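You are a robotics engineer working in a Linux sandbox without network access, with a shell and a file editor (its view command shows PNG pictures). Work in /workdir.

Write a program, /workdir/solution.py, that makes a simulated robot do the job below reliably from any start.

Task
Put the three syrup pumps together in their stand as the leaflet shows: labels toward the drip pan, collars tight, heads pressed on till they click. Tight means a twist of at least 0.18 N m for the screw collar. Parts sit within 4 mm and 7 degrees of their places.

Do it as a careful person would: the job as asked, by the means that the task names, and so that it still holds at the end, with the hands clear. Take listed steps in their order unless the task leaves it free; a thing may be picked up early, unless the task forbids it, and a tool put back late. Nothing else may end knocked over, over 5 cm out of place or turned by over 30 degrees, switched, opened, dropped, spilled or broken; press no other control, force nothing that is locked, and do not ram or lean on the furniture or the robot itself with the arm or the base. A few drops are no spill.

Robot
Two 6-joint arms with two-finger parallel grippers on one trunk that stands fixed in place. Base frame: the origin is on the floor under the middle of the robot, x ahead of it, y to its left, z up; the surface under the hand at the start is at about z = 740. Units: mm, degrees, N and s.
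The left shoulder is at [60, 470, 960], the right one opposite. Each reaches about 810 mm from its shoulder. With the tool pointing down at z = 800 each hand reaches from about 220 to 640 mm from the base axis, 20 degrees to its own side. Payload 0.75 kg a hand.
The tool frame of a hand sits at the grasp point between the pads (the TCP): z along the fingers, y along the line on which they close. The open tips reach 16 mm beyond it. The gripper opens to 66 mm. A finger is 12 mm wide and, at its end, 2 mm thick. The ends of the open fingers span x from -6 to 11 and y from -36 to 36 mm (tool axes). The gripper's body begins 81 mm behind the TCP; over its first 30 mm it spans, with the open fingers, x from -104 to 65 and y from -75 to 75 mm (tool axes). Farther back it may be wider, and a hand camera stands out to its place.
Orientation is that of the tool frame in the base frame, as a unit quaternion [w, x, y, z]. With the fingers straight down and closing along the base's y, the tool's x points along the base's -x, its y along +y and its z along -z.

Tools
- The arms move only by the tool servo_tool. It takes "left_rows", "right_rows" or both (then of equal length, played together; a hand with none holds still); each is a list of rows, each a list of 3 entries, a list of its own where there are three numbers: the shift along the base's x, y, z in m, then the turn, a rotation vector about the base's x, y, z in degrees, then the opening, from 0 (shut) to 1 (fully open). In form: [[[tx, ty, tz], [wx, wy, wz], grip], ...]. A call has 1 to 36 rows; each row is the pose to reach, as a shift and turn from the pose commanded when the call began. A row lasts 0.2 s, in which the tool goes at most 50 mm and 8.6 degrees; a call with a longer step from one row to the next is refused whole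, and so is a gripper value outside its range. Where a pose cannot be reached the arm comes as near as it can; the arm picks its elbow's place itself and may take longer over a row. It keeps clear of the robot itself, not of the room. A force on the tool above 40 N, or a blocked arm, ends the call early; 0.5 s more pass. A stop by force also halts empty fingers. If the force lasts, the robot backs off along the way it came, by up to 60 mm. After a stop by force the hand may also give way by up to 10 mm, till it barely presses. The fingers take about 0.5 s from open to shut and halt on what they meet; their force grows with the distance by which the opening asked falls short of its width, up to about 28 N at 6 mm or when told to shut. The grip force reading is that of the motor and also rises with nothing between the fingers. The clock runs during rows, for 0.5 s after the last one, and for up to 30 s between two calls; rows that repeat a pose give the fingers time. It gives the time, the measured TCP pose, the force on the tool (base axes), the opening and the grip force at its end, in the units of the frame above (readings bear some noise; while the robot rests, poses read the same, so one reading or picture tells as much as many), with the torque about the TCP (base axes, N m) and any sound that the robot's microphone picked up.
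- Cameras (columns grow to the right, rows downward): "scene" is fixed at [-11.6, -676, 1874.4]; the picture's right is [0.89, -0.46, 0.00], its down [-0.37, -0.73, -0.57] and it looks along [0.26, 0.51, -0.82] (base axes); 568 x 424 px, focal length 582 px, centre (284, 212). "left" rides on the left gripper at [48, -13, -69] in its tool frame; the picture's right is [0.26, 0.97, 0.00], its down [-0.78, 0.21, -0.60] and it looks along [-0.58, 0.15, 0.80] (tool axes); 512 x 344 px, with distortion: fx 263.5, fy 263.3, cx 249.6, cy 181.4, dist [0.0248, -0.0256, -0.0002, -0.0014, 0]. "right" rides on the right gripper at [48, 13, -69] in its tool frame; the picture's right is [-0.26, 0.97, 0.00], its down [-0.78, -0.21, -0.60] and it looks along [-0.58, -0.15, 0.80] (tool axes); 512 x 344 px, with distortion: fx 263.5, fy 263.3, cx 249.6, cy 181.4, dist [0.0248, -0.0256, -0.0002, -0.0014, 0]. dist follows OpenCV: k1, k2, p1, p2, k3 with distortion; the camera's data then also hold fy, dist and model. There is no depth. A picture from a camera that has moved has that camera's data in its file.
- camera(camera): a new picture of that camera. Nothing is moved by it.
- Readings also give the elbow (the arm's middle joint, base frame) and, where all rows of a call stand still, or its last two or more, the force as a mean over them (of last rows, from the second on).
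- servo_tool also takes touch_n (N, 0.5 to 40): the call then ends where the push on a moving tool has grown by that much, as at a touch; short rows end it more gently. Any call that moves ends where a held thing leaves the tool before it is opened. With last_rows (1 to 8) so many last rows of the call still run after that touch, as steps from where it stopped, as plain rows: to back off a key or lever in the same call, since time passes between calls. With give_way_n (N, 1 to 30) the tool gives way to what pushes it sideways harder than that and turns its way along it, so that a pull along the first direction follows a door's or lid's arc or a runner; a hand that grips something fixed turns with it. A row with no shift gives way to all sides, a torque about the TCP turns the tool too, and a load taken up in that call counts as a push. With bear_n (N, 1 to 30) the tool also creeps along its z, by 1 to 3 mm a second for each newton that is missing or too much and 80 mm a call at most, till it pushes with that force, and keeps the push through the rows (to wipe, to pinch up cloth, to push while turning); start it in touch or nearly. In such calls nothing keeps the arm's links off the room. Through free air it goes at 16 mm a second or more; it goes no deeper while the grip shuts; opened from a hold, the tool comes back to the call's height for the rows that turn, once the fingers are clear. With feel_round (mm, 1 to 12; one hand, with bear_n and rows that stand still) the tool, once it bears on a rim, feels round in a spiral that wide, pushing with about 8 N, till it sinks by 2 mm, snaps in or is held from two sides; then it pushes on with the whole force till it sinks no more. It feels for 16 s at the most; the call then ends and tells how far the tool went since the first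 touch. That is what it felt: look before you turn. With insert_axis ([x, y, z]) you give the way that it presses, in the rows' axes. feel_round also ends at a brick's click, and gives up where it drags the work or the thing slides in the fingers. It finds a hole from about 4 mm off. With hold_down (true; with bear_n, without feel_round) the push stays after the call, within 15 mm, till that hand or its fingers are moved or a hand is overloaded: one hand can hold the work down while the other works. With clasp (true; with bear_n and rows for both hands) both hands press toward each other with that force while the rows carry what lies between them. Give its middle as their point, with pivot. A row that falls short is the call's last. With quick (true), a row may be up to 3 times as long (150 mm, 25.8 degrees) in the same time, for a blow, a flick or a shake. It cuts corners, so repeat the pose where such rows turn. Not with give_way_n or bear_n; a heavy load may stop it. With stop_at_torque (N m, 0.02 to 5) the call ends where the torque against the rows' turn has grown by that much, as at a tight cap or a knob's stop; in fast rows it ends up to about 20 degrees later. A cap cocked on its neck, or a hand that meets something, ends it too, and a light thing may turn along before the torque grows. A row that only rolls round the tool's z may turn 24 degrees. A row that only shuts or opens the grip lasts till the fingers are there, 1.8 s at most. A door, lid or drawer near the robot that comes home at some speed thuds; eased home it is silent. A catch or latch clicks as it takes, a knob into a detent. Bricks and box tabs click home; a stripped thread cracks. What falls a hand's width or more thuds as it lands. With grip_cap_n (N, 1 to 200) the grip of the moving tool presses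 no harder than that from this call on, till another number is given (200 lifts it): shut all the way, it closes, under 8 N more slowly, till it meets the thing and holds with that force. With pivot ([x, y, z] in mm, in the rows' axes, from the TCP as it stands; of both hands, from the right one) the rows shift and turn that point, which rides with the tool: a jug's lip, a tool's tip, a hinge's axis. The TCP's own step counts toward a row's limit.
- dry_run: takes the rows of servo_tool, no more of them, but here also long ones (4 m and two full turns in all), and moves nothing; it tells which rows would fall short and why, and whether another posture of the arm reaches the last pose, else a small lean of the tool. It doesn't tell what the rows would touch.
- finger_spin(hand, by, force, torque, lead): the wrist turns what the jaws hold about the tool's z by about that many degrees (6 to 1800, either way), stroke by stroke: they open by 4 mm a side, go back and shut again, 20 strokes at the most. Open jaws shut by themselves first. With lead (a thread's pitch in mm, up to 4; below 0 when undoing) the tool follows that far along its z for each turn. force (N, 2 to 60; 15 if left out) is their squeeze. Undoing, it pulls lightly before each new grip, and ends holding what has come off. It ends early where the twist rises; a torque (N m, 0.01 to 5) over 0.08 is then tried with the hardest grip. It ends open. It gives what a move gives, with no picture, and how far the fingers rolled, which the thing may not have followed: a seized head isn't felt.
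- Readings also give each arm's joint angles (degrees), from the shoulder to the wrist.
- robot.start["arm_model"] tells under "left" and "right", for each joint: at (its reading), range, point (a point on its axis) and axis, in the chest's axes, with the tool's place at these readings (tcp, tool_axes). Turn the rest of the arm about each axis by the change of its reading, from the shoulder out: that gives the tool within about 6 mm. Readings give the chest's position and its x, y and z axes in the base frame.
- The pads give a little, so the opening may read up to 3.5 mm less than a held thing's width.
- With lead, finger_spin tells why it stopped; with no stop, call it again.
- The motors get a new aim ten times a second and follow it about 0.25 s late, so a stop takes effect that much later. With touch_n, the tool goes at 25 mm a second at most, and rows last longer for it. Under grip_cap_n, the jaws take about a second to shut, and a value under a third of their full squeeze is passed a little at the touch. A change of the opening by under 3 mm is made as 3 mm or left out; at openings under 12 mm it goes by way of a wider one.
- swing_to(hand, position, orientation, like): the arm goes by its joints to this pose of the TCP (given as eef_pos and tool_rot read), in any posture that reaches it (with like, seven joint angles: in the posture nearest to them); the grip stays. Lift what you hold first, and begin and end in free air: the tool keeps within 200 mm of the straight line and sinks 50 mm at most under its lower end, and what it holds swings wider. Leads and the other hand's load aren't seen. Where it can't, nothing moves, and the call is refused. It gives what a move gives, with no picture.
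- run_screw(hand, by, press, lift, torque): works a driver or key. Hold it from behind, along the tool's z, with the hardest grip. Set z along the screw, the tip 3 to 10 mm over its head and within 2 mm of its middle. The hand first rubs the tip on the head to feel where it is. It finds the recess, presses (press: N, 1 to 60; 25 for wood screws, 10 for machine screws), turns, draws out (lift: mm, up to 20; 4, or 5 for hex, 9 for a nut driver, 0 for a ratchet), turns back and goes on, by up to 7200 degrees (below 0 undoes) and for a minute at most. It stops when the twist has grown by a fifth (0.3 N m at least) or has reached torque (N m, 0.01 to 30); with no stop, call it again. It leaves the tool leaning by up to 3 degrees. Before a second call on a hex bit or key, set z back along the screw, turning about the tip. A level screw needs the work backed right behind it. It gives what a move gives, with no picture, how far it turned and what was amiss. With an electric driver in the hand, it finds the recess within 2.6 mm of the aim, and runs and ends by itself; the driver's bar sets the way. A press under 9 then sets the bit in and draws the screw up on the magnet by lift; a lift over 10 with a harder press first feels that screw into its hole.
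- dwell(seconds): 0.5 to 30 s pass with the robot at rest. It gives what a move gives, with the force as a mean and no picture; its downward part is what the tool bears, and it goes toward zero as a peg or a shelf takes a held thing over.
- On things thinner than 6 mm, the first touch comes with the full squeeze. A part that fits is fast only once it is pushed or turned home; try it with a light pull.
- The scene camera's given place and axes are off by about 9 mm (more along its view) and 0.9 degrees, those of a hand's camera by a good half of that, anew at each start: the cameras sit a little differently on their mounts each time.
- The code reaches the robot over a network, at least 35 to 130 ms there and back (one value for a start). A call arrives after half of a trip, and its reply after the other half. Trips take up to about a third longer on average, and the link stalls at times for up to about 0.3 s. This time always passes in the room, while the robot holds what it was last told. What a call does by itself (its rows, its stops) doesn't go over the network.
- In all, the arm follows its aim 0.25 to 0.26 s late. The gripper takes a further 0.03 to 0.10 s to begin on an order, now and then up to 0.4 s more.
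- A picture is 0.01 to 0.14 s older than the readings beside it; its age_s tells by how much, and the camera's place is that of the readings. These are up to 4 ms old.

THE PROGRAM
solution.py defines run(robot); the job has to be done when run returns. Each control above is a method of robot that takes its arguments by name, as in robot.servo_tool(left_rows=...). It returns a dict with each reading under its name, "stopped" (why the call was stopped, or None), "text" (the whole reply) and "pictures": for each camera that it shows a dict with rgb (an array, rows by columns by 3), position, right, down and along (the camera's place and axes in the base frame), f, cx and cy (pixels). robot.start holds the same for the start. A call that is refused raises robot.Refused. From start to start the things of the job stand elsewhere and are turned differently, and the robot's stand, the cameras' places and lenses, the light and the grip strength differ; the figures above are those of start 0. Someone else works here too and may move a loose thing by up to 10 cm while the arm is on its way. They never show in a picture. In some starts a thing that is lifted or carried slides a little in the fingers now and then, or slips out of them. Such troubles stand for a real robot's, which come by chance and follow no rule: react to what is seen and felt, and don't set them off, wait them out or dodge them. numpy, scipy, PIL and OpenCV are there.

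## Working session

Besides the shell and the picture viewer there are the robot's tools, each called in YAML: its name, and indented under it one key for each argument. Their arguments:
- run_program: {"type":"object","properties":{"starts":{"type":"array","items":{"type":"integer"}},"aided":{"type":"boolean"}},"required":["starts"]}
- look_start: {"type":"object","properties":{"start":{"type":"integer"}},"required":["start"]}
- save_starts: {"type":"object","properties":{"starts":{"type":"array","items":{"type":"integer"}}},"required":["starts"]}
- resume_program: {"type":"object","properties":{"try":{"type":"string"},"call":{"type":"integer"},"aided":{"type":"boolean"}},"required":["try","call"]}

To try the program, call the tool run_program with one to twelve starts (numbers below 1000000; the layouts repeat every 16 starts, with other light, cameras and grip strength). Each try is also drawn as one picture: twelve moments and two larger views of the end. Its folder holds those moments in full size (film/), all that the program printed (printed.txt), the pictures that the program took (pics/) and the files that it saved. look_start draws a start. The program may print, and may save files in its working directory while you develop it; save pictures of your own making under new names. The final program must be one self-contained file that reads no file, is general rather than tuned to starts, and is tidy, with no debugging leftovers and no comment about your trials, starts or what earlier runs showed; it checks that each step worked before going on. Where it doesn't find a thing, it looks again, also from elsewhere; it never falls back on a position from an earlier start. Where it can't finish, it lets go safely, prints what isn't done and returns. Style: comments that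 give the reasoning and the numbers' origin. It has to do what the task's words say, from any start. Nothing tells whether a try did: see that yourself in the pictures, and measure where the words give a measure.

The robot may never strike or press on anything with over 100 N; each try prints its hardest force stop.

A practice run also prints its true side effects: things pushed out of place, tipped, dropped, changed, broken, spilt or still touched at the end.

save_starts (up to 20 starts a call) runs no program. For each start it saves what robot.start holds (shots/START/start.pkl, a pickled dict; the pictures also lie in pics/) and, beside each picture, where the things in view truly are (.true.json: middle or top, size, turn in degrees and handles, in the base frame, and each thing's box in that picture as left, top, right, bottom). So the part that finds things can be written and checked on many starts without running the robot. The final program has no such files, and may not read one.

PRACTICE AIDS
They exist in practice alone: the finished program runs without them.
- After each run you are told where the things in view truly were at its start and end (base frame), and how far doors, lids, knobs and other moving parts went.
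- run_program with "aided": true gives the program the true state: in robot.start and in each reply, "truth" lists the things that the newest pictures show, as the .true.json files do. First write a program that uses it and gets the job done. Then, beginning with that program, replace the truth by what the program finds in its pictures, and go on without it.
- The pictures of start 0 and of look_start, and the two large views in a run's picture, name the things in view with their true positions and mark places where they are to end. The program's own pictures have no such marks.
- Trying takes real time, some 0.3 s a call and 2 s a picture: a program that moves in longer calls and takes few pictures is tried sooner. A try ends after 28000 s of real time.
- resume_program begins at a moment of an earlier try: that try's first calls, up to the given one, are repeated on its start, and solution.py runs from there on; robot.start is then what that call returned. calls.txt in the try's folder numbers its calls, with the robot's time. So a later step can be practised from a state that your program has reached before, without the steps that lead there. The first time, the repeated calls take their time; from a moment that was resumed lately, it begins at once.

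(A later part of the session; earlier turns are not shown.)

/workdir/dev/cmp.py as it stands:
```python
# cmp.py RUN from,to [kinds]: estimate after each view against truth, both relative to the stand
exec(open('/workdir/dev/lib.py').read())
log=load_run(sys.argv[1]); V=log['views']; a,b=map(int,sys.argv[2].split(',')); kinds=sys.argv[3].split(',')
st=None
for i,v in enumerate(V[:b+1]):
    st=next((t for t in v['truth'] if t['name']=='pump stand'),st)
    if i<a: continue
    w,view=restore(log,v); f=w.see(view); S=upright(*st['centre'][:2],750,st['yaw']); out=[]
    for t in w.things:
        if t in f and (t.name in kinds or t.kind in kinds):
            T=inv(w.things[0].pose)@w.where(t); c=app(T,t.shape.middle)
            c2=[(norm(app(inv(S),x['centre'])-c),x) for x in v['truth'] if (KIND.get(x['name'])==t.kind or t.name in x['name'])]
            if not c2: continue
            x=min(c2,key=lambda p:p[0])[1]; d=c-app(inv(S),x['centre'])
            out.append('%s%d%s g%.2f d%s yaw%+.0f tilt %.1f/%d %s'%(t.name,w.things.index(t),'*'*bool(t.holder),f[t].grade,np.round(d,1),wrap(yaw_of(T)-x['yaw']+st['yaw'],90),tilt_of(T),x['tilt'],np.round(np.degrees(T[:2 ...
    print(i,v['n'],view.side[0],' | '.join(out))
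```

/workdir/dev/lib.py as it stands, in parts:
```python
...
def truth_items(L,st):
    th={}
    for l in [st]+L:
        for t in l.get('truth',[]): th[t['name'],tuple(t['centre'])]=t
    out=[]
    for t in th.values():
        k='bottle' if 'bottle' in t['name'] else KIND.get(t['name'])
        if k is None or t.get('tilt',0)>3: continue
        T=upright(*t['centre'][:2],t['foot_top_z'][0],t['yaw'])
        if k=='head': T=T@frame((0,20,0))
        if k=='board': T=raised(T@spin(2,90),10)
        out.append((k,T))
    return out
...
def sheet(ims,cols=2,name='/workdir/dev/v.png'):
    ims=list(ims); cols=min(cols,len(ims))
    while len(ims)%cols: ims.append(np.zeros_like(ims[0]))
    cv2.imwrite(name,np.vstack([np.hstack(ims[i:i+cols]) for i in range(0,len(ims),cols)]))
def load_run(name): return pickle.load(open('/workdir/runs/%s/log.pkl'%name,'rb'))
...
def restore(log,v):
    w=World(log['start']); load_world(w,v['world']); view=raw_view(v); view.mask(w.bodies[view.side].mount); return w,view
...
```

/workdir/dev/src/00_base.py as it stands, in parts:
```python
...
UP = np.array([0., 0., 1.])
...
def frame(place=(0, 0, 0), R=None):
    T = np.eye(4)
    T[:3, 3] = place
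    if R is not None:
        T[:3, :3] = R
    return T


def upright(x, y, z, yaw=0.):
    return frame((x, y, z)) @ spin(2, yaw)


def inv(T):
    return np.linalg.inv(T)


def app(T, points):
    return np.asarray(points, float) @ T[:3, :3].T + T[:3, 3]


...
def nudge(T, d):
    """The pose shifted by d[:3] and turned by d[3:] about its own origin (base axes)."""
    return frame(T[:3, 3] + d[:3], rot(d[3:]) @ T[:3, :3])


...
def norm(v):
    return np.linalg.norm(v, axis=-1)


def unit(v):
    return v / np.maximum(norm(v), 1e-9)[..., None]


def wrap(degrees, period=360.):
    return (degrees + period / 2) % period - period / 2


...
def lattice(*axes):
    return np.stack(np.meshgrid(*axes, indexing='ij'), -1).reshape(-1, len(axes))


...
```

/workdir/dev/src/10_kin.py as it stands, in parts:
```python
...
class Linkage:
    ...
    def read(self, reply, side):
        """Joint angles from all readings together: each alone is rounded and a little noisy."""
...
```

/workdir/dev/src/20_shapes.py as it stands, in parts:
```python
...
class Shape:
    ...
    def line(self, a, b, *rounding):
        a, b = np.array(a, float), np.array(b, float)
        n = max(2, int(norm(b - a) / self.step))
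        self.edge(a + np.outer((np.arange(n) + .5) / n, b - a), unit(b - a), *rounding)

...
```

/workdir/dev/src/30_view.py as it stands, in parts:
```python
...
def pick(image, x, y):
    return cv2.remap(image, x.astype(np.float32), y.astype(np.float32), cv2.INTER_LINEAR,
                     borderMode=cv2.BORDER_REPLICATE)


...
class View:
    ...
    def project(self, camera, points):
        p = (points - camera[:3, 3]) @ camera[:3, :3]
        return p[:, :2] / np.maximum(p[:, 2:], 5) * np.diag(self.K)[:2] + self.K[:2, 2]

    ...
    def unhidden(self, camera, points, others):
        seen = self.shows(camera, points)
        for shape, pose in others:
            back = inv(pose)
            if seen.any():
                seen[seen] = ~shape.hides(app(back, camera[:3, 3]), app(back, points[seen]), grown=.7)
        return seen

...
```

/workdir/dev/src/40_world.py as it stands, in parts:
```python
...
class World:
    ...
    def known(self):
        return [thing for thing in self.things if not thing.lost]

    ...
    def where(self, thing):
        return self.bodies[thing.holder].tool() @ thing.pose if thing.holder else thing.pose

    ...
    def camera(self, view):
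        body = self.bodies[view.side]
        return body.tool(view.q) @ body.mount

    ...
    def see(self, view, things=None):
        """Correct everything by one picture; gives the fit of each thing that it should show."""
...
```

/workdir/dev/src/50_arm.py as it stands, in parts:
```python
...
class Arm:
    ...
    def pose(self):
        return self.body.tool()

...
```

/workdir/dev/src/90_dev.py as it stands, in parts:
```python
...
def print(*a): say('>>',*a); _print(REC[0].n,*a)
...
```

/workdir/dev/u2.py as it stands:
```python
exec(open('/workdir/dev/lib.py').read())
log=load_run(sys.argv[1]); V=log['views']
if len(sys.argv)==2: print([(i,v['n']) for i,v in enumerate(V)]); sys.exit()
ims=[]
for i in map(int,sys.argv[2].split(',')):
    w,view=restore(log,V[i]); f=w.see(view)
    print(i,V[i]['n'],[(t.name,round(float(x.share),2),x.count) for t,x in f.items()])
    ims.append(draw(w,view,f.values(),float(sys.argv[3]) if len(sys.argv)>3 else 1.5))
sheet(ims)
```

run_program:
  starts: [7,0,6,1]
  aided: true

```text
start 7: the program ran to its end; ended at 1512 s after 731 calls; force stops 0; side effects: none; picture: runs/028_start7/film.png
truly, at the start (base frame, mm): pump stand middle [433.0, -8.0, 767.0], turned 135.0 degrees; honey bottle middle [297.0, 410.0, 795.0], turned -89.0 degrees; pump middle [528.0, -196.0, 812.0], turned -89.0 degrees; mustard bottle middle [338.0, 277.0, 795.0], turned -150.0 degrees; pump middle [529.0, -246.0, 812.0], turned -89.0 degrees; molasses bottle middle [366.0, 365.0, 795.0], turned 101.0 degrees; pump middle [529.0, -296.0, 812.0], turned -89.0 degrees; drip pan middle [433.0, 288.0, 760.0], turned -89.0 degrees; drip grate middle [560.0, 297.0, 764.0], turned -96.0 degrees; screw collar middle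 [413.0, -185.0, 759.0], turned -155.0 degrees; pump head middle [338.0, -173.0, 761.0], turned -89.0 degrees; screw collar middle [379.0, -272.0, 759.0], turned -90.0 degrees; pump head middle [328.0, -226.0, 761.0], turned 93.0 degrees; screw collar middle [434.0, -350.0, 759.0], turned -134.0 degrees; pump head middle [508.0, -381.0, 761.0], turned -58.0 degrees; pump drainer middle [529.0, -246.0, 792.0], turned -89.0 degrees
truly, at the end (base frame, mm): pump stand middle [365.0, -7.0, 767.0], turned 92.0 degrees; honey bottle middle [337.0, -86.0, 803.0], turned 91.0 degrees; pump middle [528.0, -197.0, 812.0], turned -89.0 degrees; mustard bottle middle [335.0, -8.0, 803.0], turned 92.0 degrees; pump middle [529.0, -247.0, 812.0], turned -89.0 degrees; molasses bottle middle [333.0, 70.0, 803.0], turned 92.0 degrees; pump middle [529.0, -297.0, 812.0], turned -89.0 degrees; drip pan middle [401.0, -9.0, 771.0], turned 92.0 degrees; drip grate middle [560.0, 296.0, 764.0], turned -96.0 degrees; screw collar middle [413.0, -186.0, 759.0], turned -155.0 degrees; pump head middle [338.0, -173.0, 761.0], turned -89.0 degrees; screw collar middle [379.0, -273.0, 759.0], turned -90.0 degrees; pump head middle [328.0, -227.0, 761.0], turned 93.0 degrees; screw collar middle [434.0, -350.0, 759.0], turned -134.0 degrees; pump head middle [508.0, -382.0, 761.0], turned -58.0 degrees; pump drainer middle [529.0, -247.0, 792.0], turned -89.0 degrees
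327 trying again: the pan does not go in
409 trying again: the pan does not go in
533 trying again: the pan does not go in
663 trying again: the pan does not go in
729 gave up (no try worked); not done: pan and grate, pumps, collars, heads
calls 731 pics 147 cpu 148

start 0: the program ran to its end; ended at 3117 s after 1209 calls; force stops 0; side effects: none; picture: runs/028_start0/film.png
truly, at the start (base frame, mm): pump stand middle [418.0, 73.0, 767.0], turned 177.0 degrees; honey bottle middle [303.0, 328.0, 795.0], turned 117.0 degrees; pump middle [520.0, -146.0, 812.0], turned -90.0 degrees; mustard bottle middle [324.0, 237.0, 795.0], turned -4.0 degrees; pump middle [520.0, -196.0, 812.0], turned -90.0 degrees; molasses bottle middle [347.0, 461.0, 795.0], turned -112.0 degrees; pump middle [520.0, -246.0, 812.0], turned -90.0 degrees; drip pan middle [427.0, 339.0, 760.0], turned -90.0 degrees; drip grate middle [561.0, 383.0, 764.0], turned -132.0 degrees; screw collar middle [449.0, -142.0, 759.0], turned -172.0 degrees; pump head middle [361.0, -35.0, 761.0], turned -84.0 degrees; screw collar middle [509.0, -312.0, 759.0], turned -90.0 degrees; pump head middle [524.0, -58.0, 761.0], turned 49.0 degrees; screw collar middle [393.0, -231.0, 759.0], turned 144.0 degrees; pump head middle [298.0, -360.0, 752.0], turned 2.0 degrees; maple work board middle [429.0, 69.0, 745.0], turned -90.0 degrees
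truly, at the end (base frame, mm): pump stand middle [366.0, 88.0, 767.0], turned 178.0 degrees; honey bottle middle [443.0, 55.0, 803.0], turned 178.0 degrees; pump middle [520.0, -146.0, 812.0], turned -90.0 degrees; mustard bottle middle [365.0, 58.0, 803.0], turned 177.0 degrees; pump middle [520.0, -196.0, 812.0], turned -90.0 degrees; molasses bottle middle [287.0, 61.0, 803.0], turned 178.0 degrees; pump middle [520.0, -246.0, 812.0], turned -90.0 degrees; drip pan middle [367.0, 124.0, 768.0], turned -2.0 degrees; drip grate middle [474.0, 502.0, 761.0], turned -91.0 degrees; screw collar middle [449.0, -143.0, 759.0], turned -172.0 degrees; pump head middle [361.0, -35.0, 761.0], turned -84.0 degrees; pump head middle [524.0, -58.0, 761.0], turned 49.0 degrees; screw collar middle [393.0, -231.0, 759.0], turned 144.0 degrees; pump head middle [298.0, -360.0, 752.0], turned 2.0 degrees; napkin middle [636.0, -498.0, 759.0], its own corners [[619.0, -576.0, 741.0], [557.0, -478.0, 741.0], [727.0, -401.0, 741.0], [760.0, -579.0, 741.0]], 32% lying open; pump drainer middle [520.0, -196.0, 792.0], turned -90.0 degrees
180 trying again: the molasses does not go in
243 trying again: the molasses does not go in
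312 trying again: the pan is out of reach
320 trying again: the pan is out of reach
554 trying again: the grate does not go in
562 the stand has been moved
616 trying again: stopped in row 13 (left hand): the held thing left the tool; the commanded pose is now the measured one
701 trying again: the stand is nowhere to be seen
785 trying again: the stand is nowhere to be seen
869 trying again: the stand is nowhere to be seen
953 trying again: the stand is nowhere to be seen
1037 trying again: the stand is nowhere to be seen
1121 trying again: the stand is nowhere to be seen
1205 trying again: the stand is nowhere to be seen
1208 gave up (no try worked); not done: pan and grate, pumps, collars, heads
calls 1209 pics 372 cpu 347

start 6: the program ran to its end; ended at 903 s after 488 calls; force stops 0; side effects: none; picture: runs/028_start6/film.png
truly, at the start (base frame, mm): pump stand middle [380.0, 70.0, 767.0], turned -90.0 degrees; honey bottle middle [340.0, 452.0, 795.0], turned -11.0 degrees; pump middle [520.0, -145.0, 812.0], turned -90.0 degrees; mustard bottle middle [302.0, 335.0, 795.0], turned -13.0 degrees; pump middle [520.0, -195.0, 812.0], turned -90.0 degrees; molasses bottle middle [575.0, 383.0, 795.0], turned 83.0 degrees; pump middle [520.0, -245.0, 812.0], turned -90.0 degrees; drip pan middle [423.0, 397.0, 760.0], turned 98.0 degrees; drip grate middle [515.0, 340.0, 764.0], turned -90.0 degrees; screw collar middle [436.0, -161.0, 759.0], turned -109.0 degrees; pump head middle [501.0, -47.0, 761.0], turned 144.0 degrees; screw collar middle [415.0, -241.0, 759.0], turned 93.0 degrees; pump head middle [350.0, -110.0, 761.0], turned 99.0 degrees; screw collar middle [436.0, -301.0, 759.0], turned -72.0 degrees; pump head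 middle [301.0, -280.0, 761.0], turned 111.0 degrees; pump drainer middle [520.0, -195.0, 792.0], turned -90.0 degrees
truly, at the end (base frame, mm): pump stand middle [344.0, 43.0, 767.0], turned -89.0 degrees; honey bottle middle [373.0, 121.0, 803.0], turned -89.0 degrees; pump middle [520.0, -145.0, 812.0], turned -90.0 degrees; mustard bottle middle [374.0, 43.0, 803.0], turned -91.0 degrees; pump middle [520.0, -195.0, 812.0], turned -90.0 degrees; molasses bottle middle [375.0, -35.0, 803.0], turned -90.0 degrees; pump middle [520.0, -245.0, 812.0], turned -90.0 degrees; drip pan middle [309.0, 39.0, 771.0], turned 91.0 degrees; drip grate middle [515.0, 340.0, 764.0], turned -90.0 degrees; screw collar middle [436.0, -161.0, 759.0], turned -109.0 degrees; pump head middle [501.0, -47.0, 761.0], turned 144.0 degrees; screw collar middle [415.0, -241.0, 759.0], turned 93.0 degrees; pump head middle [350.0, -110.0, 761.0], turned 99.0 degrees; screw collar middle [436.0, -301.0, 759.0], turned -72.0 degrees; pump head middle [301.0, -280.0, 761.0], turned 111.0 degrees; napkin middle [636.0, -498.0, 759.0], its own corners [[619.0, -576.0, 741.0], [557.0, -478.0, 741.0], [728.0, -401.0, 741.0], [760.0, -579.0, 741.0]], 32% lying open
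487 gave up (no try worked); not done: pan and grate, pumps, collars, heads
calls 488 pics 119 cpu 116

start 1: the program ran to its end; ended at 918 s after 428 calls; force stops 0; side effects: none; picture: runs/028_start1/film.png
truly, at the start (base frame, mm): pump stand middle [462.0, 74.0, 767.0], turned -179.0 degrees; honey bottle middle [300.0, 285.0, 795.0], turned -124.0 degrees; pump middle [520.0, -195.0, 812.0], turned -90.0 degrees; mustard bottle middle [340.0, 205.0, 795.0], turned -90.0 degrees; pump middle [520.0, -245.0, 812.0], turned -90.0 degrees; molasses bottle middle [319.0, 372.0, 795.0], turned 57.0 degrees; pump middle [520.0, -295.0, 812.0], turned -90.0 degrees; drip pan middle [418.0, 318.0, 760.0], turned -100.0 degrees; drip grate middle [515.0, 290.0, 764.0], turned -90.0 degrees; screw collar middle [425.0, -170.0, 759.0], turned -90.0 degrees; pump head middle [507.0, -87.0, 761.0], turned -131.0 degrees; screw collar middle [425.0, -245.0, 759.0], turned -90.0 degrees; pump head middle [414.0, -77.0, 761.0], turned 124.0 degrees; screw collar middle [418.0, -340.0, 759.0], turned -12.0 degrees; pump head middle [505.0, -383.0, 752.0], turned -119.0 degrees; maple work board middle [430.0, 20.0, 745.0], turned -90.0 degrees
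truly, at the end (base frame, mm): pump stand middle [352.0, 65.0, 767.0], turned -163.0 degrees; honey bottle middle [435.0, 58.0, 803.0], turned -162.0 degrees; pump middle [520.0, -195.0, 812.0], turned -90.0 degrees; mustard bottle middle [360.0, 36.0, 803.0], turned -163.0 degrees; pump middle [520.0, -245.0, 812.0], turned -90.0 degrees; molasses bottle middle [287.0, 13.0, 803.0], turned -163.0 degrees; pump middle [520.0, -295.0, 812.0], turned -90.0 degrees; drip pan middle [343.0, 94.0, 771.0], turned 18.0 degrees; drip grate middle [515.0, 290.0, 764.0], turned -90.0 degrees; screw collar middle [425.0, -170.0, 759.0], turned -90.0 degrees; pump head middle [507.0, -87.0, 761.0], turned -131.0 degrees; screw collar middle [425.0, -245.0, 759.0], turned -90.0 degrees; pump head middle [414.0, -77.0, 761.0], turned 124.0 degrees; screw collar middle [418.0, -340.0, 759.0], turned -12.0 degrees; pump head middle [505.0, -383.0, 752.0], turned -119.0 degrees; pump drainer middle [520.0, -245.0, 792.0], turned -90.0 degrees
146 trying again: the molasses does not go in
224 trying again: the molasses does not go in
360 trying again: the pan is out of reach
368 trying again: the pan is out of reach
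376 trying again: the pan is out of reach
384 trying again: the pan is out of reach
392 trying again: the pan is out of reach
400 trying again: the pan is out of reach
408 trying again: the pan is out of reach
416 trying again: the pan is out of reach
424 trying again: the pan is out of reach
427 gave up (no try worked); not done: pan and grate, pumps, collars, heads
calls 428 pics 92 cpu 125
```

```bash
cd /workdir/dev; cat > tr.sh <<'E'
#!/bin/bash
# tr.sh RUN from to [all]
awk -v a=$2 -v b=$3 '$1>=a && $1<=b' /workdir/runs/$1/trace.txt | grep -vE "${4:-^$}" | grep -vE 'checkpoint|reach_for|^ *[0-9]+ +-> True|^ *[0-9]+ +inspect' | sed -E 's/ +/ /g' | cut -c1-150
E
chmod +x tr.sh; ./tr.sh 028_start6 195 330; python cmp.py 028_start6 66,90 pan
```

```text
 195 see 54 l stan0:0.98 hone5:1.11 must6:1.11 mola7:1.09
 198 see 55 l stan0:0.98 hone5:1.11 must6:1.00 mola7:1.07
 198 measure pan3 [1.02] True [-1.2 1.3 3.4 -1.2 1.7 -1.1] 
 198 sits pan3 [1.71 3.38 2.03 1.07] False 
 198 plan pan3 -> [1.98 left 49 1]
 198 take left pan3 49
 201 see 56 l stan0:1.02 pan3:1.07 mola7:1.02
 203 see 57 l stan0:0.92 pan3:1.13
 205 settle <283 44 780 y114 t178> -> True
 209 see 58 l stan0:0.98 pan3*:1.12 must6:0.57?
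 209 insert left stand0 <0 -36 8 y180 t0>
 211 see 59 l stan0:1.00 pan3*:1.02
 213 see 60 l stan0:1.04 pan3*:1.10
 215 settle <285 41 789 y-53 t178> -> True
 216 height pan3 -> -0.15
 217 height pan3 -> -0.71
 218 height pan3 -> -0.06
 219 height pan3 -> -0.34
 220 height pan3 -> 0.15
 221 height pan3 -> -0.44
 221 let_go left stand0 <0 -36 8 y180 t0>
 226 see 61 l stan0:0.98 hone5:1.11 must6:1.11 mola7:1.11
 229 see 62 l stan0:0.99 hone5:1.08 must6:1.03 mola7:1.00
 229 measure pan3 [0.93 0.93] True [-0.4 0.3 3. -1.1 0.7 -0.8] 
 229 sits pan3 [0.52 3.04 1.27 0.84] False 
 229 plan pan3 -> [2.11 left 49 1]
 229 take left pan3 49
 232 see 63 l stan0:1.00 pan3:1.05 mola7:1.10
 234 see 64 l stan0:0.99 pan3:1.14
 236 settle <284 43 780 y114 t178> -> True
 240 see 65 l stan0:0.96 pan3*:1.10 must6:0.56?
 240 insert left stand0 <0 -36 8 y180 t0>
 242 see 66 l stan0:1.03 pan3*:1.16
 244 see 67 l stan0:1.04 pan3*:1.14
 247 settle <285 41 789 y25 t179> -> True
 248 height pan3 -> 2.00
 249 height pan3 -> 2.00
 250 height pan3 -> 2.06
 251 height pan3 -> 2.21
 252 height pan3 -> 1.99
 253 height pan3 -> 1.90
 253 let_go left stand0 <0 -36 8 y180 t0>
 258 see 68 l stan0:0.94 hone5:1.12 must6:1.13 mola7:1.12
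 261 see 69 l stan0:0.98 hone5:1.13 must6:1.01 mola7:1.07
 261 measure pan3 [0.97] True [ 0.4 -4.1 3.6 -1. -1.1 -0.4] 
 261 sits pan3 [4.09 3.58 1.43 0.36] False 
 261 plan pan3 -> [2.22 left 49 1]
 261 take left pan3 49
 263 see 70 l stan0:1.01 pan3:1.04 mola7:1.07
 265 see 71 l stan0:1.04 pan3:1.14
 267 settle <284 38 783 y-41 t178> -> True
 271 see 72 l stan0:0.98 pan3*:1.14 must6:0.46?
 271 insert left stand0 <0 -36 8 y180 t0>
 273 see 73 l stan0:1.03 pan3*:1.14
 275 see 74 l stan0:1.02 pan3*:1.06
 281 settle <285 42 787 y-134 t179> -> True
 282 height pan3 -> 0.90
 283 height pan3 -> 1.03
 284 height pan3 -> 0.77
 285 height pan3 -> 1.00
 286 height pan3 -> 1.00
 287 height pan3 -> 0.97
 287 let_go left stand0 <0 -36 8 y180 t0>
 292 see 75 l stan0:0.98 hone5:1.10 must6:1.16 mola7:1.11
 295 see 76 l stan0:0.97 must6:1.01 mola7:1.04
 295 measure pan3 [1.] True [-0.8 1.1 3.6 -1.3 2. -0.6] 
 295 sits pan3 [1.34 3.56 2.45 0.6 ] False 
 295 plan pan3 -> [1.97 left 49 1]
 295 take left pan3 49
 298 see 77 l stan0:1.01 pan3:1.13 mola7:1.02
 300 see 78 l stan0:1.00 pan3:1.13
 304 settle <284 43 780 y117 t178> -> True
 308 see 79 l stan0:0.98 pan3*:1.10 must6:0.60?
 308 insert left stand0 <0 -36 8 y180 t0>
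 310 see 80 l stan0:1.00 pan3*:1.12
 312 see 81 l stan0:1.04 pan3*:1.06
 318 settle <285 40 789 y-42 t179> -> True
 319 height pan3 -> 1.59
 320 height pan3 -> 1.53
 321 height pan3 -> 1.44
 322 height pan3 -> 1.39
 323 height pan3 -> 1.53
 324 height pan3 -> 1.43
 324 let_go left stand0 <0 -36 8 y180 t0>
 329 see 82 l stan0:0.97 hone5:1.12 must6:1.13 mola7:1.09
66 242 l pan3* g1.16 d[-1.8  0.3 -0.9] yaw+0 tilt 0.2/1 [-0.2 -0.1]
67 244 l pan3* g1.14 d[-1.9 -0.6 -0.5] yaw-0 tilt 0.4/1 [-0.4 -0.1]
68 258 l pan3 g1.16 d[-6.9  1.5 -4.1] yaw+1 tilt 0.7/2 [0.7 0.1]
69 261 l pan3 g0.95 d[-3.   0.1 -3.4] yaw+0 tilt 0.7/2 [-0.5 -0.5]
70 263 l pan3 g1.05 d[-0.4 -0.9  2. ] yaw-0 tilt 1.0/2 [-0.7 -0.7]
71 265 l pan3 g1.12 d[-1.1 -0.9  1.8] yaw-0 tilt 1.3/2 [-1.2 -0.5]
72 271 l pan3* g1.14 d[-1.4  0.3  0.8] yaw-0 tilt 0.9/1 [-0.9 -0.1]
73 273 l pan3* g1.14 d[-1.8 -0.3  1.1] yaw+0 tilt 1.0/1 [-1.  -0.1]
74 275 l pan3* g1.06 d[-1.4 -0.   1.1] yaw+0 tilt 0.2/0 [-0.1 -0.2]
75 292 l pan3 g1.06 d[ 0.8  0.9 -0.3] yaw-0 tilt 0.3/0 [-0.3  0.1]
76 295 l pan3 g1.07 d[-0.4 -1.   0.2] yaw-0 tilt 0.6/0 [ 0.5 -0.2]
77 298 l pan3 g1.12 d[-1.8 -0.4  2.5] yaw-0 tilt 1.3/0 [ 0.9 -0.9]
78 300 l pan3 g1.13 d[-2.1 -0.4  1.7] yaw-0 tilt 1.1/0 [ 0.2 -1.1]
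79 308 l pan3* g1.10 d[-2.7 -0.1 -0.4] yaw-0 tilt 1.3/1 [-0.  -1.3]
80 310 l pan3* g1.12 d[-3.  -0.4 -0.9] yaw-1 tilt 0.1/1 [-0.   0.1]
81 312 l pan3* g1.06 d[-1.8 -0.2 -1.3] yaw+0 tilt 0.1/1 [-0.1 -0.1]
82 329 l pan3 g1.00 d[-0.  -1.4 -2.4] yaw+0 tilt 0.5/2 [-0.5 -0. ]
83 332 l pan3 g1.07 d[-1.7 -0.4 -2.5] yaw+0 tilt 0.5/2 [ 0.  -0.5]
84 335 l pan3 g1.07 d[-2.1 -1.1  1.9] yaw+0 tilt 1.1/2 [-1.  -0.3]
85 337 l pan3 g1.14 d[-2.5 -1.1  1.7] yaw-0 tilt 1.4/2 [-1.4 -0.3]
86 345 l pan3* g1.10 d[-2.5 -0.3 -0.3] yaw-0 tilt 1.7/1 [-1.6 -0.6]
87 347 l pan3* g1.04 d[-2.5  0.4 -0.1] yaw-0 tilt 0.4/1 [-0.4 -0. ]
88 349 l pan3* g1.10 d[-2.3  0.1 -0.7] yaw-0 tilt 0.5/1 [-0.4 -0.2]
89 361 l pan3 g1.16 d[-0.   0.7 -0.1] yaw+0 tilt 0.1/0 [-0.   0.1]
90 364 l pan3 g0.99 d[ 0.2 -0.8  0.4] yaw-1 tilt 0.4/0 [ 0.4 -0.1]
```

```bash
cd /workdir/runs; for d in 026_* 028_*; do echo $d $(stat -c %y $d/trace.txt | cut -c12-19) $(ls -tr $d/pics | head -1 | xargs -I{} stat -c %y $d/pics/{} | cut -c12-19) $(stat -c %y $d/film.png | cut -c12-19); done; stat -c %y 027_start6/film.png; head -5 028_start6/calls.txt; cd ../dev; python u2.py 028_start6 54,55,61,62,75,76 1.5 >/dev/null; python - <<'E'
exec(open('/workdir/dev/lib.py').read())
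for r in ('028_start6','028_start7','028_start1'):
  log=load_run(r); last=None
  for i,v in enumerate(log['views']):
    st=[t for t in v['truth'] if t['name']=='pump stand']; p=[t for t in v['truth'] if t['name']=='drip pan']
    if st and p and p[0]['centre'][2]<773 and norm(np.subtract(p[0]['centre'],st[0]['centre']))<60:
        c=np.round(app(inv(upright(*st[0]['centre'][:2],750,st[0]['yaw'])),p[0]['centre']),0); x=(tuple(c),p[0]['tilt'],wrap(p[0]['yaw']-st[0]['yaw'],180),p[0]['foot_top_z'])
        if x!=last: print(r,i,v['n'],c,*x[1:])
        last=x
E
```

```text
026_start0 23:40:24 00:00:00 00:00:00
026_start6 23:32:47 00:00:00 00:00:00
026_start7 22:45:33 00:00:00 00:00:00
028_start0 01:05:47 00:00:00 00:00:00
028_start1 00:18:38 00:00:00 00:00:00
028_start6 00:18:32 00:00:00 00:00:00
028_start7 00:37:13 00:00:00 00:00:00
1970-01-01 00:00:00.000000000 +0000
1 4.4 s servo_tool
2 6.8 s servo_tool
3 6.8 s camera
4 12.6 s servo_tool
5 14.4 s servo_tool
028_start6 54 195 [  0. -36.  18.] 0 0.0 [758.0, 778.0]
028_start6 61 226 [  1. -36.  18.] 0 1.0 [758.0, 778.0]
028_start6 68 258 [  4. -35.  21.] 2 0.0 [758.0, 784.0]
028_start6 75 292 [  0. -36.  18.] 0 0.0 [758.0, 778.0]
028_start6 82 329 [  2. -35.  21.] 2 0.0 [758.0, 784.0]
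028_start6 89 361 [  0. -35.  18.] 0 0.0 [758.0, 778.0]
028_start6 96 391 [  4. -35.  21.] 2 0.0 [758.0, 784.0]
028_start6 103 422 [  0. -36.  18.] 0 0.0 [758.0, 778.0]
028_start6 110 451 [  0. -35.  18.] 0 0.0 [758.0, 778.0]
028_start6 117 485 [  3. -35.  21.] 2 0.0 [758.0, 784.0]
028_start7 74 254 [  4. -36.  21.] 2 0.0 [758.0, 784.0]
028_start7 105 459 [ -4. -37.  21.] 2 0.0 [758.0, 784.0]
028_start7 145 727 [ -3. -36.  21.] 2 0.0 [758.0, 784.0]
028_start1 74 358 [  0. -30.  21.] 8 1.0 [758.0, 785.0]
```

View /workdir/dev/v.png

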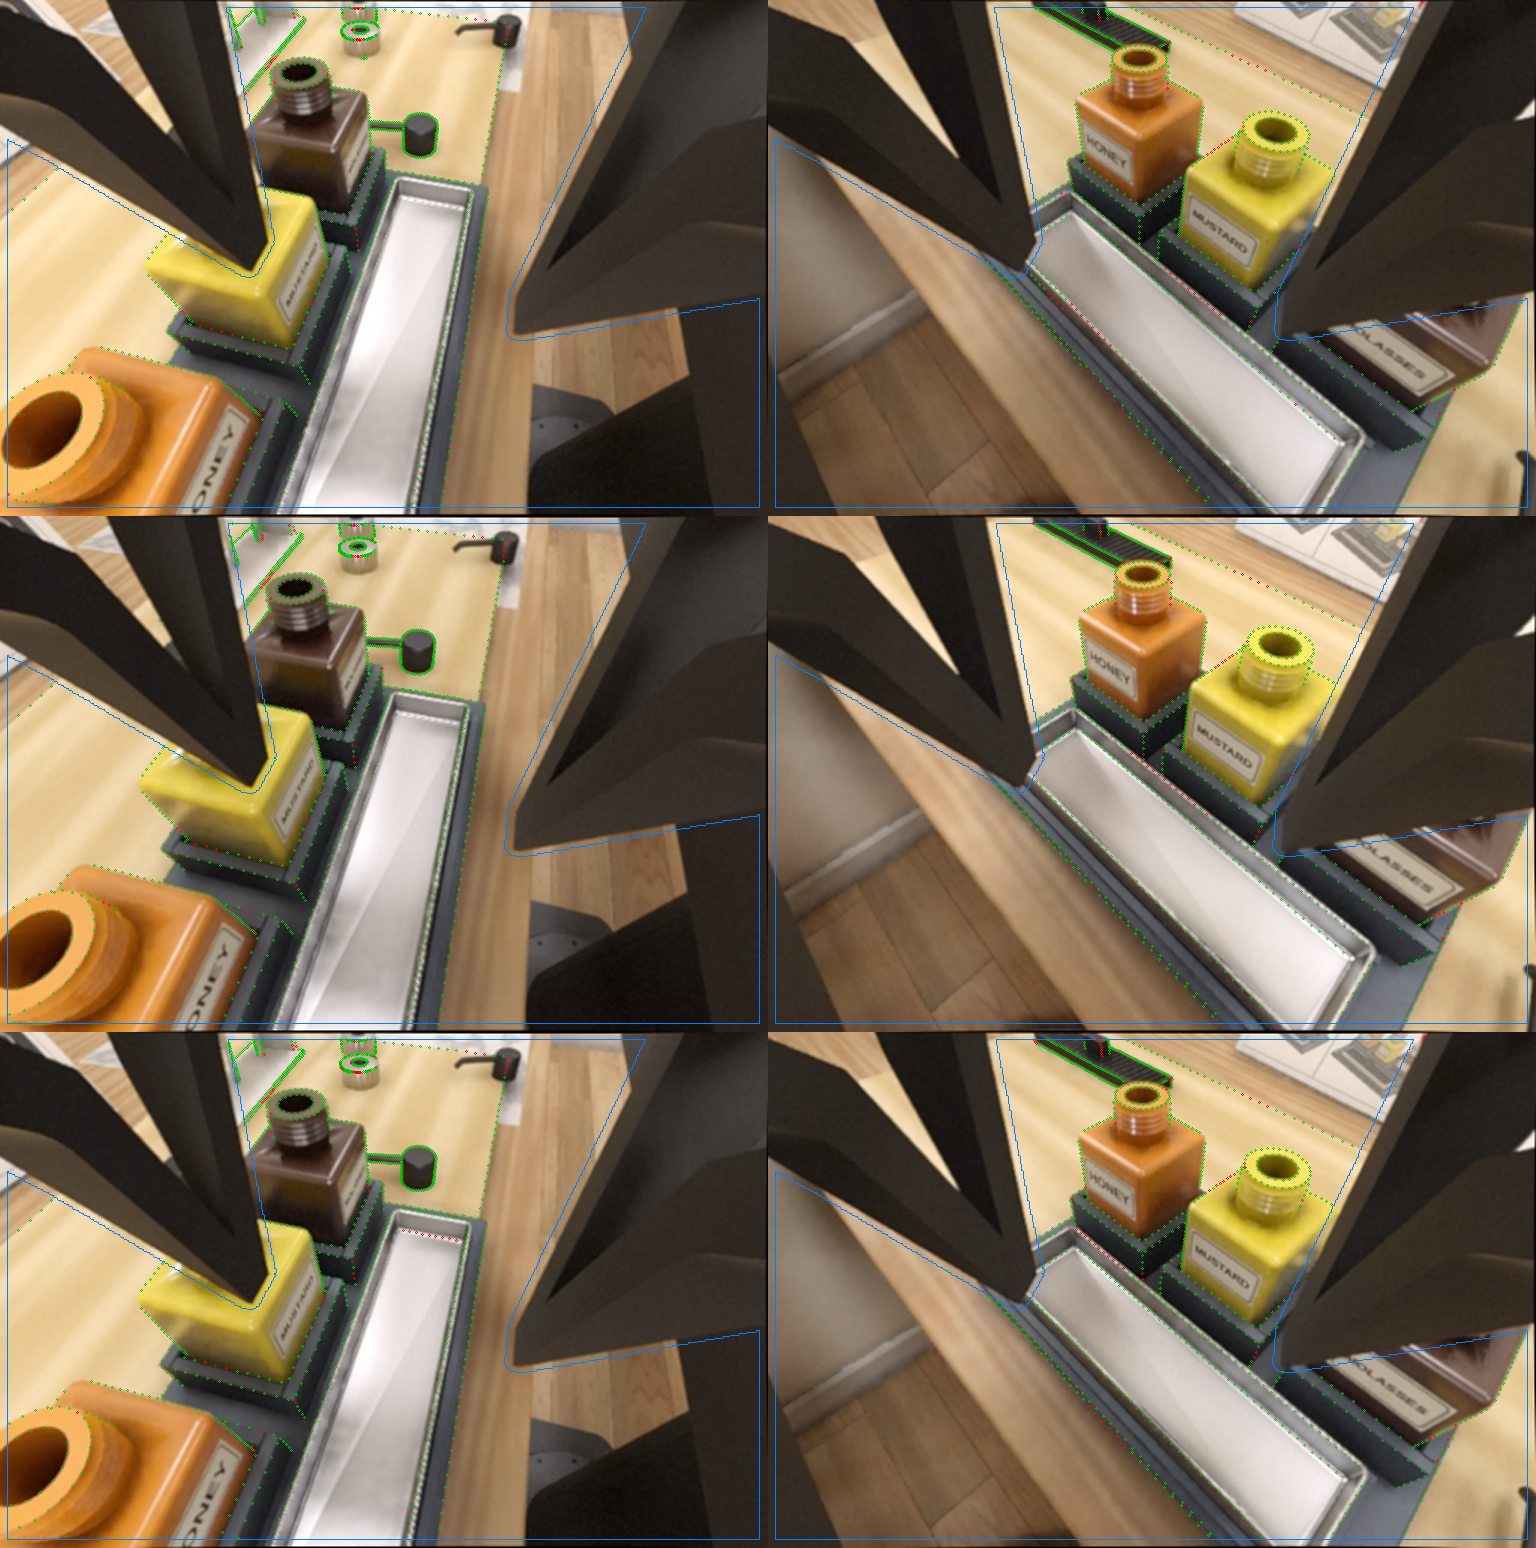

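```bash
cd /workdir/dev; cat > u11.py <<'E'
# cross-section voting for the pan, from views where it truly stands flat
exec(open('/workdir/dev/lib.py').read())
def strength(view,cam,pts,d):
    u=view.project(cam,pts); t=unit(view.project(cam,pts+.2*d)-u); n=t[:,::-1]*[1,-1]
    a=pick(view.logged,*(u+.6*n).T[:,:,None])[:,0]; b=pick(view.logged,*(u-.6*n).T[:,:,None])[:,0]
    return (a-b).mean(1)/1.2
ys=np.arange(-7,5.01,.2); zs=np.arange(-3,24.01,.2); acc={}
for r in ('028_start6','028_start7','028_start1','028_start0','026_start6'):
  log=load_run(r)
  for i,v in enumerate(log['views']):
    st=[t for t in v['truth'] if t['name']=='pump stand']; p=[t for t in v['truth'] if t['name']=='drip pan']
    if i<20 or not st or not p or p[0]['foot_top_z']!=[758,778]: continue
    w,view=restore(log,v); pan=w.things[3]
    if pan.holder or w.things[0].lost: continue
    f=w.see(view,[t for t in w.known() if t is not pan]); S=w.things[0]
    if S not in f or f[S].grade<.85: continue
    T=S.pose@frame((0,-36,8)); cam=w.camera(view)
    # allow the play in the frame
    fit=w.fit(view,pan.shape,T,[.7,.7,0,0,0,.4],pan,believed=False); T=nudge(T,fit.move*[1,1,0,0,0,1]); eye=app(inv(T),cam[:3,3])
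    others=[(t.shape,w.where(t)) for t in w.known() if t is not pan and t.kind!='stand']
    for ax,half,L in ((1,23.3,80),(0,95,15)):
      for g in (-1,1):
        along=np.zeros(3); along[1-ax]=1; out=np.zeros(3); out[ax]=g
        ss=np.linspace(-L,L,21); c=app(T,out*half+UP*10+ss[:,None]*along)
        ok=view.unhidden(cam,c,others)&view.unhidden(cam,c+UP*10,others)&(norm(c-cam[:3,3])<230)
        if ok.sum()<4: continue
        G=lattice(zs,ys,ss[ok]); pts=app(T,out*(half+G[:,1:2])+UP*G[:,:1]+G[:,2:]*along)
        s=np.concatenate([strength(view,cam,pts[k:k+30000],T[:3,:3]@along) for k in range(0,len(pts),30000)]).reshape(len(zs),len(ys),-1).mean(2)
        s=s**2/(s**2+.05**2); ang=np.degrees(np.arctan2(eye@out-half,eye[2]-10))
        key=(ax,'in' if ang<0 else 'out'); acc.setdefault(key,[]).append(s); 
        print(r,i,ax,g,round(ang),end=' | ')
ims=[]
for k in sorted(acc):
    m=np.mean(acc[k],0); im=cv2.applyColorMap(cv2.resize((255*m/m.max()).astype(np.uint8)[::-1],None,fx=6,fy=6,interpolation=cv2.INTER_NEAREST),cv2.COLORMAP_INFERNO)
    for y in range(-6,5,2): cv2.line(im,(int((y+7)*30+3),0),(int((y+7)*30+3),816),(255,255,255) if y==0 else (90,90,90),1)
    for z in range(0,24,2): cv2.line(im,(0,int((24-z)*30+3)),(366,int((24-z)*30+3)),(255,255,255) if z%10==0 else (90,90,90),1)
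    cv2.putText(im,'%s %d'%(k,len(acc[k])),(5,20),0,.6,(0,255,0),2); ims.append(im)
sheet(ims,4)
E
python u11.py | tail -c 900
```

```text
 026_start6 186 1 1 -4 | 026_start6 189 1 -1 18 | 026_start6 189 1 1 -30 | 026_start6 189 0 -1 -30 | 026_start6 190 1 -1 -9 | 026_start6 190 1 1 -4 | 026_start6 193 1 -1 18 | 026_start6 193 1 1 -30 | 026_start6 193 0 -1 -30 | 026_start6 194 1 -1 -9 | 026_start6 194 1 1 -3 | 026_start6 197 1 -1 18 | 026_start6 197 1 1 -30 | 026_start6 197 0 -1 -30 | 026_start6 198 1 -1 -9 | 026_start6 198 1 1 -3 | 026_start6 201 1 -1 18 | 026_start6 201 1 1 -29 | 026_start6 201 0 -1 -30 | 026_start6 202 1 -1 -9 | 026_start6 202 1 1 -4 | 026_start6 205 1 -1 18 | 026_start6 205 1 1 -30 | 026_start6 205 0 -1 -30 | 026_start6 206 1 -1 -9 | 026_start6 206 1 1 -4 | 026_start6 209 1 -1 18 | 026_start6 209 1 1 -30 | 026_start6 209 0 -1 -30 | 026_start6 210 1 -1 -9 | 026_start6 210 1 1 -4 | 026_start6 213 1 -1 18 | 026_start6 213 1 1 -30 | 026_start6 213 0 -1 -30 | 026_start6 214 1 -1 -9 | 026_start6 214 1 1 -4 | 
```

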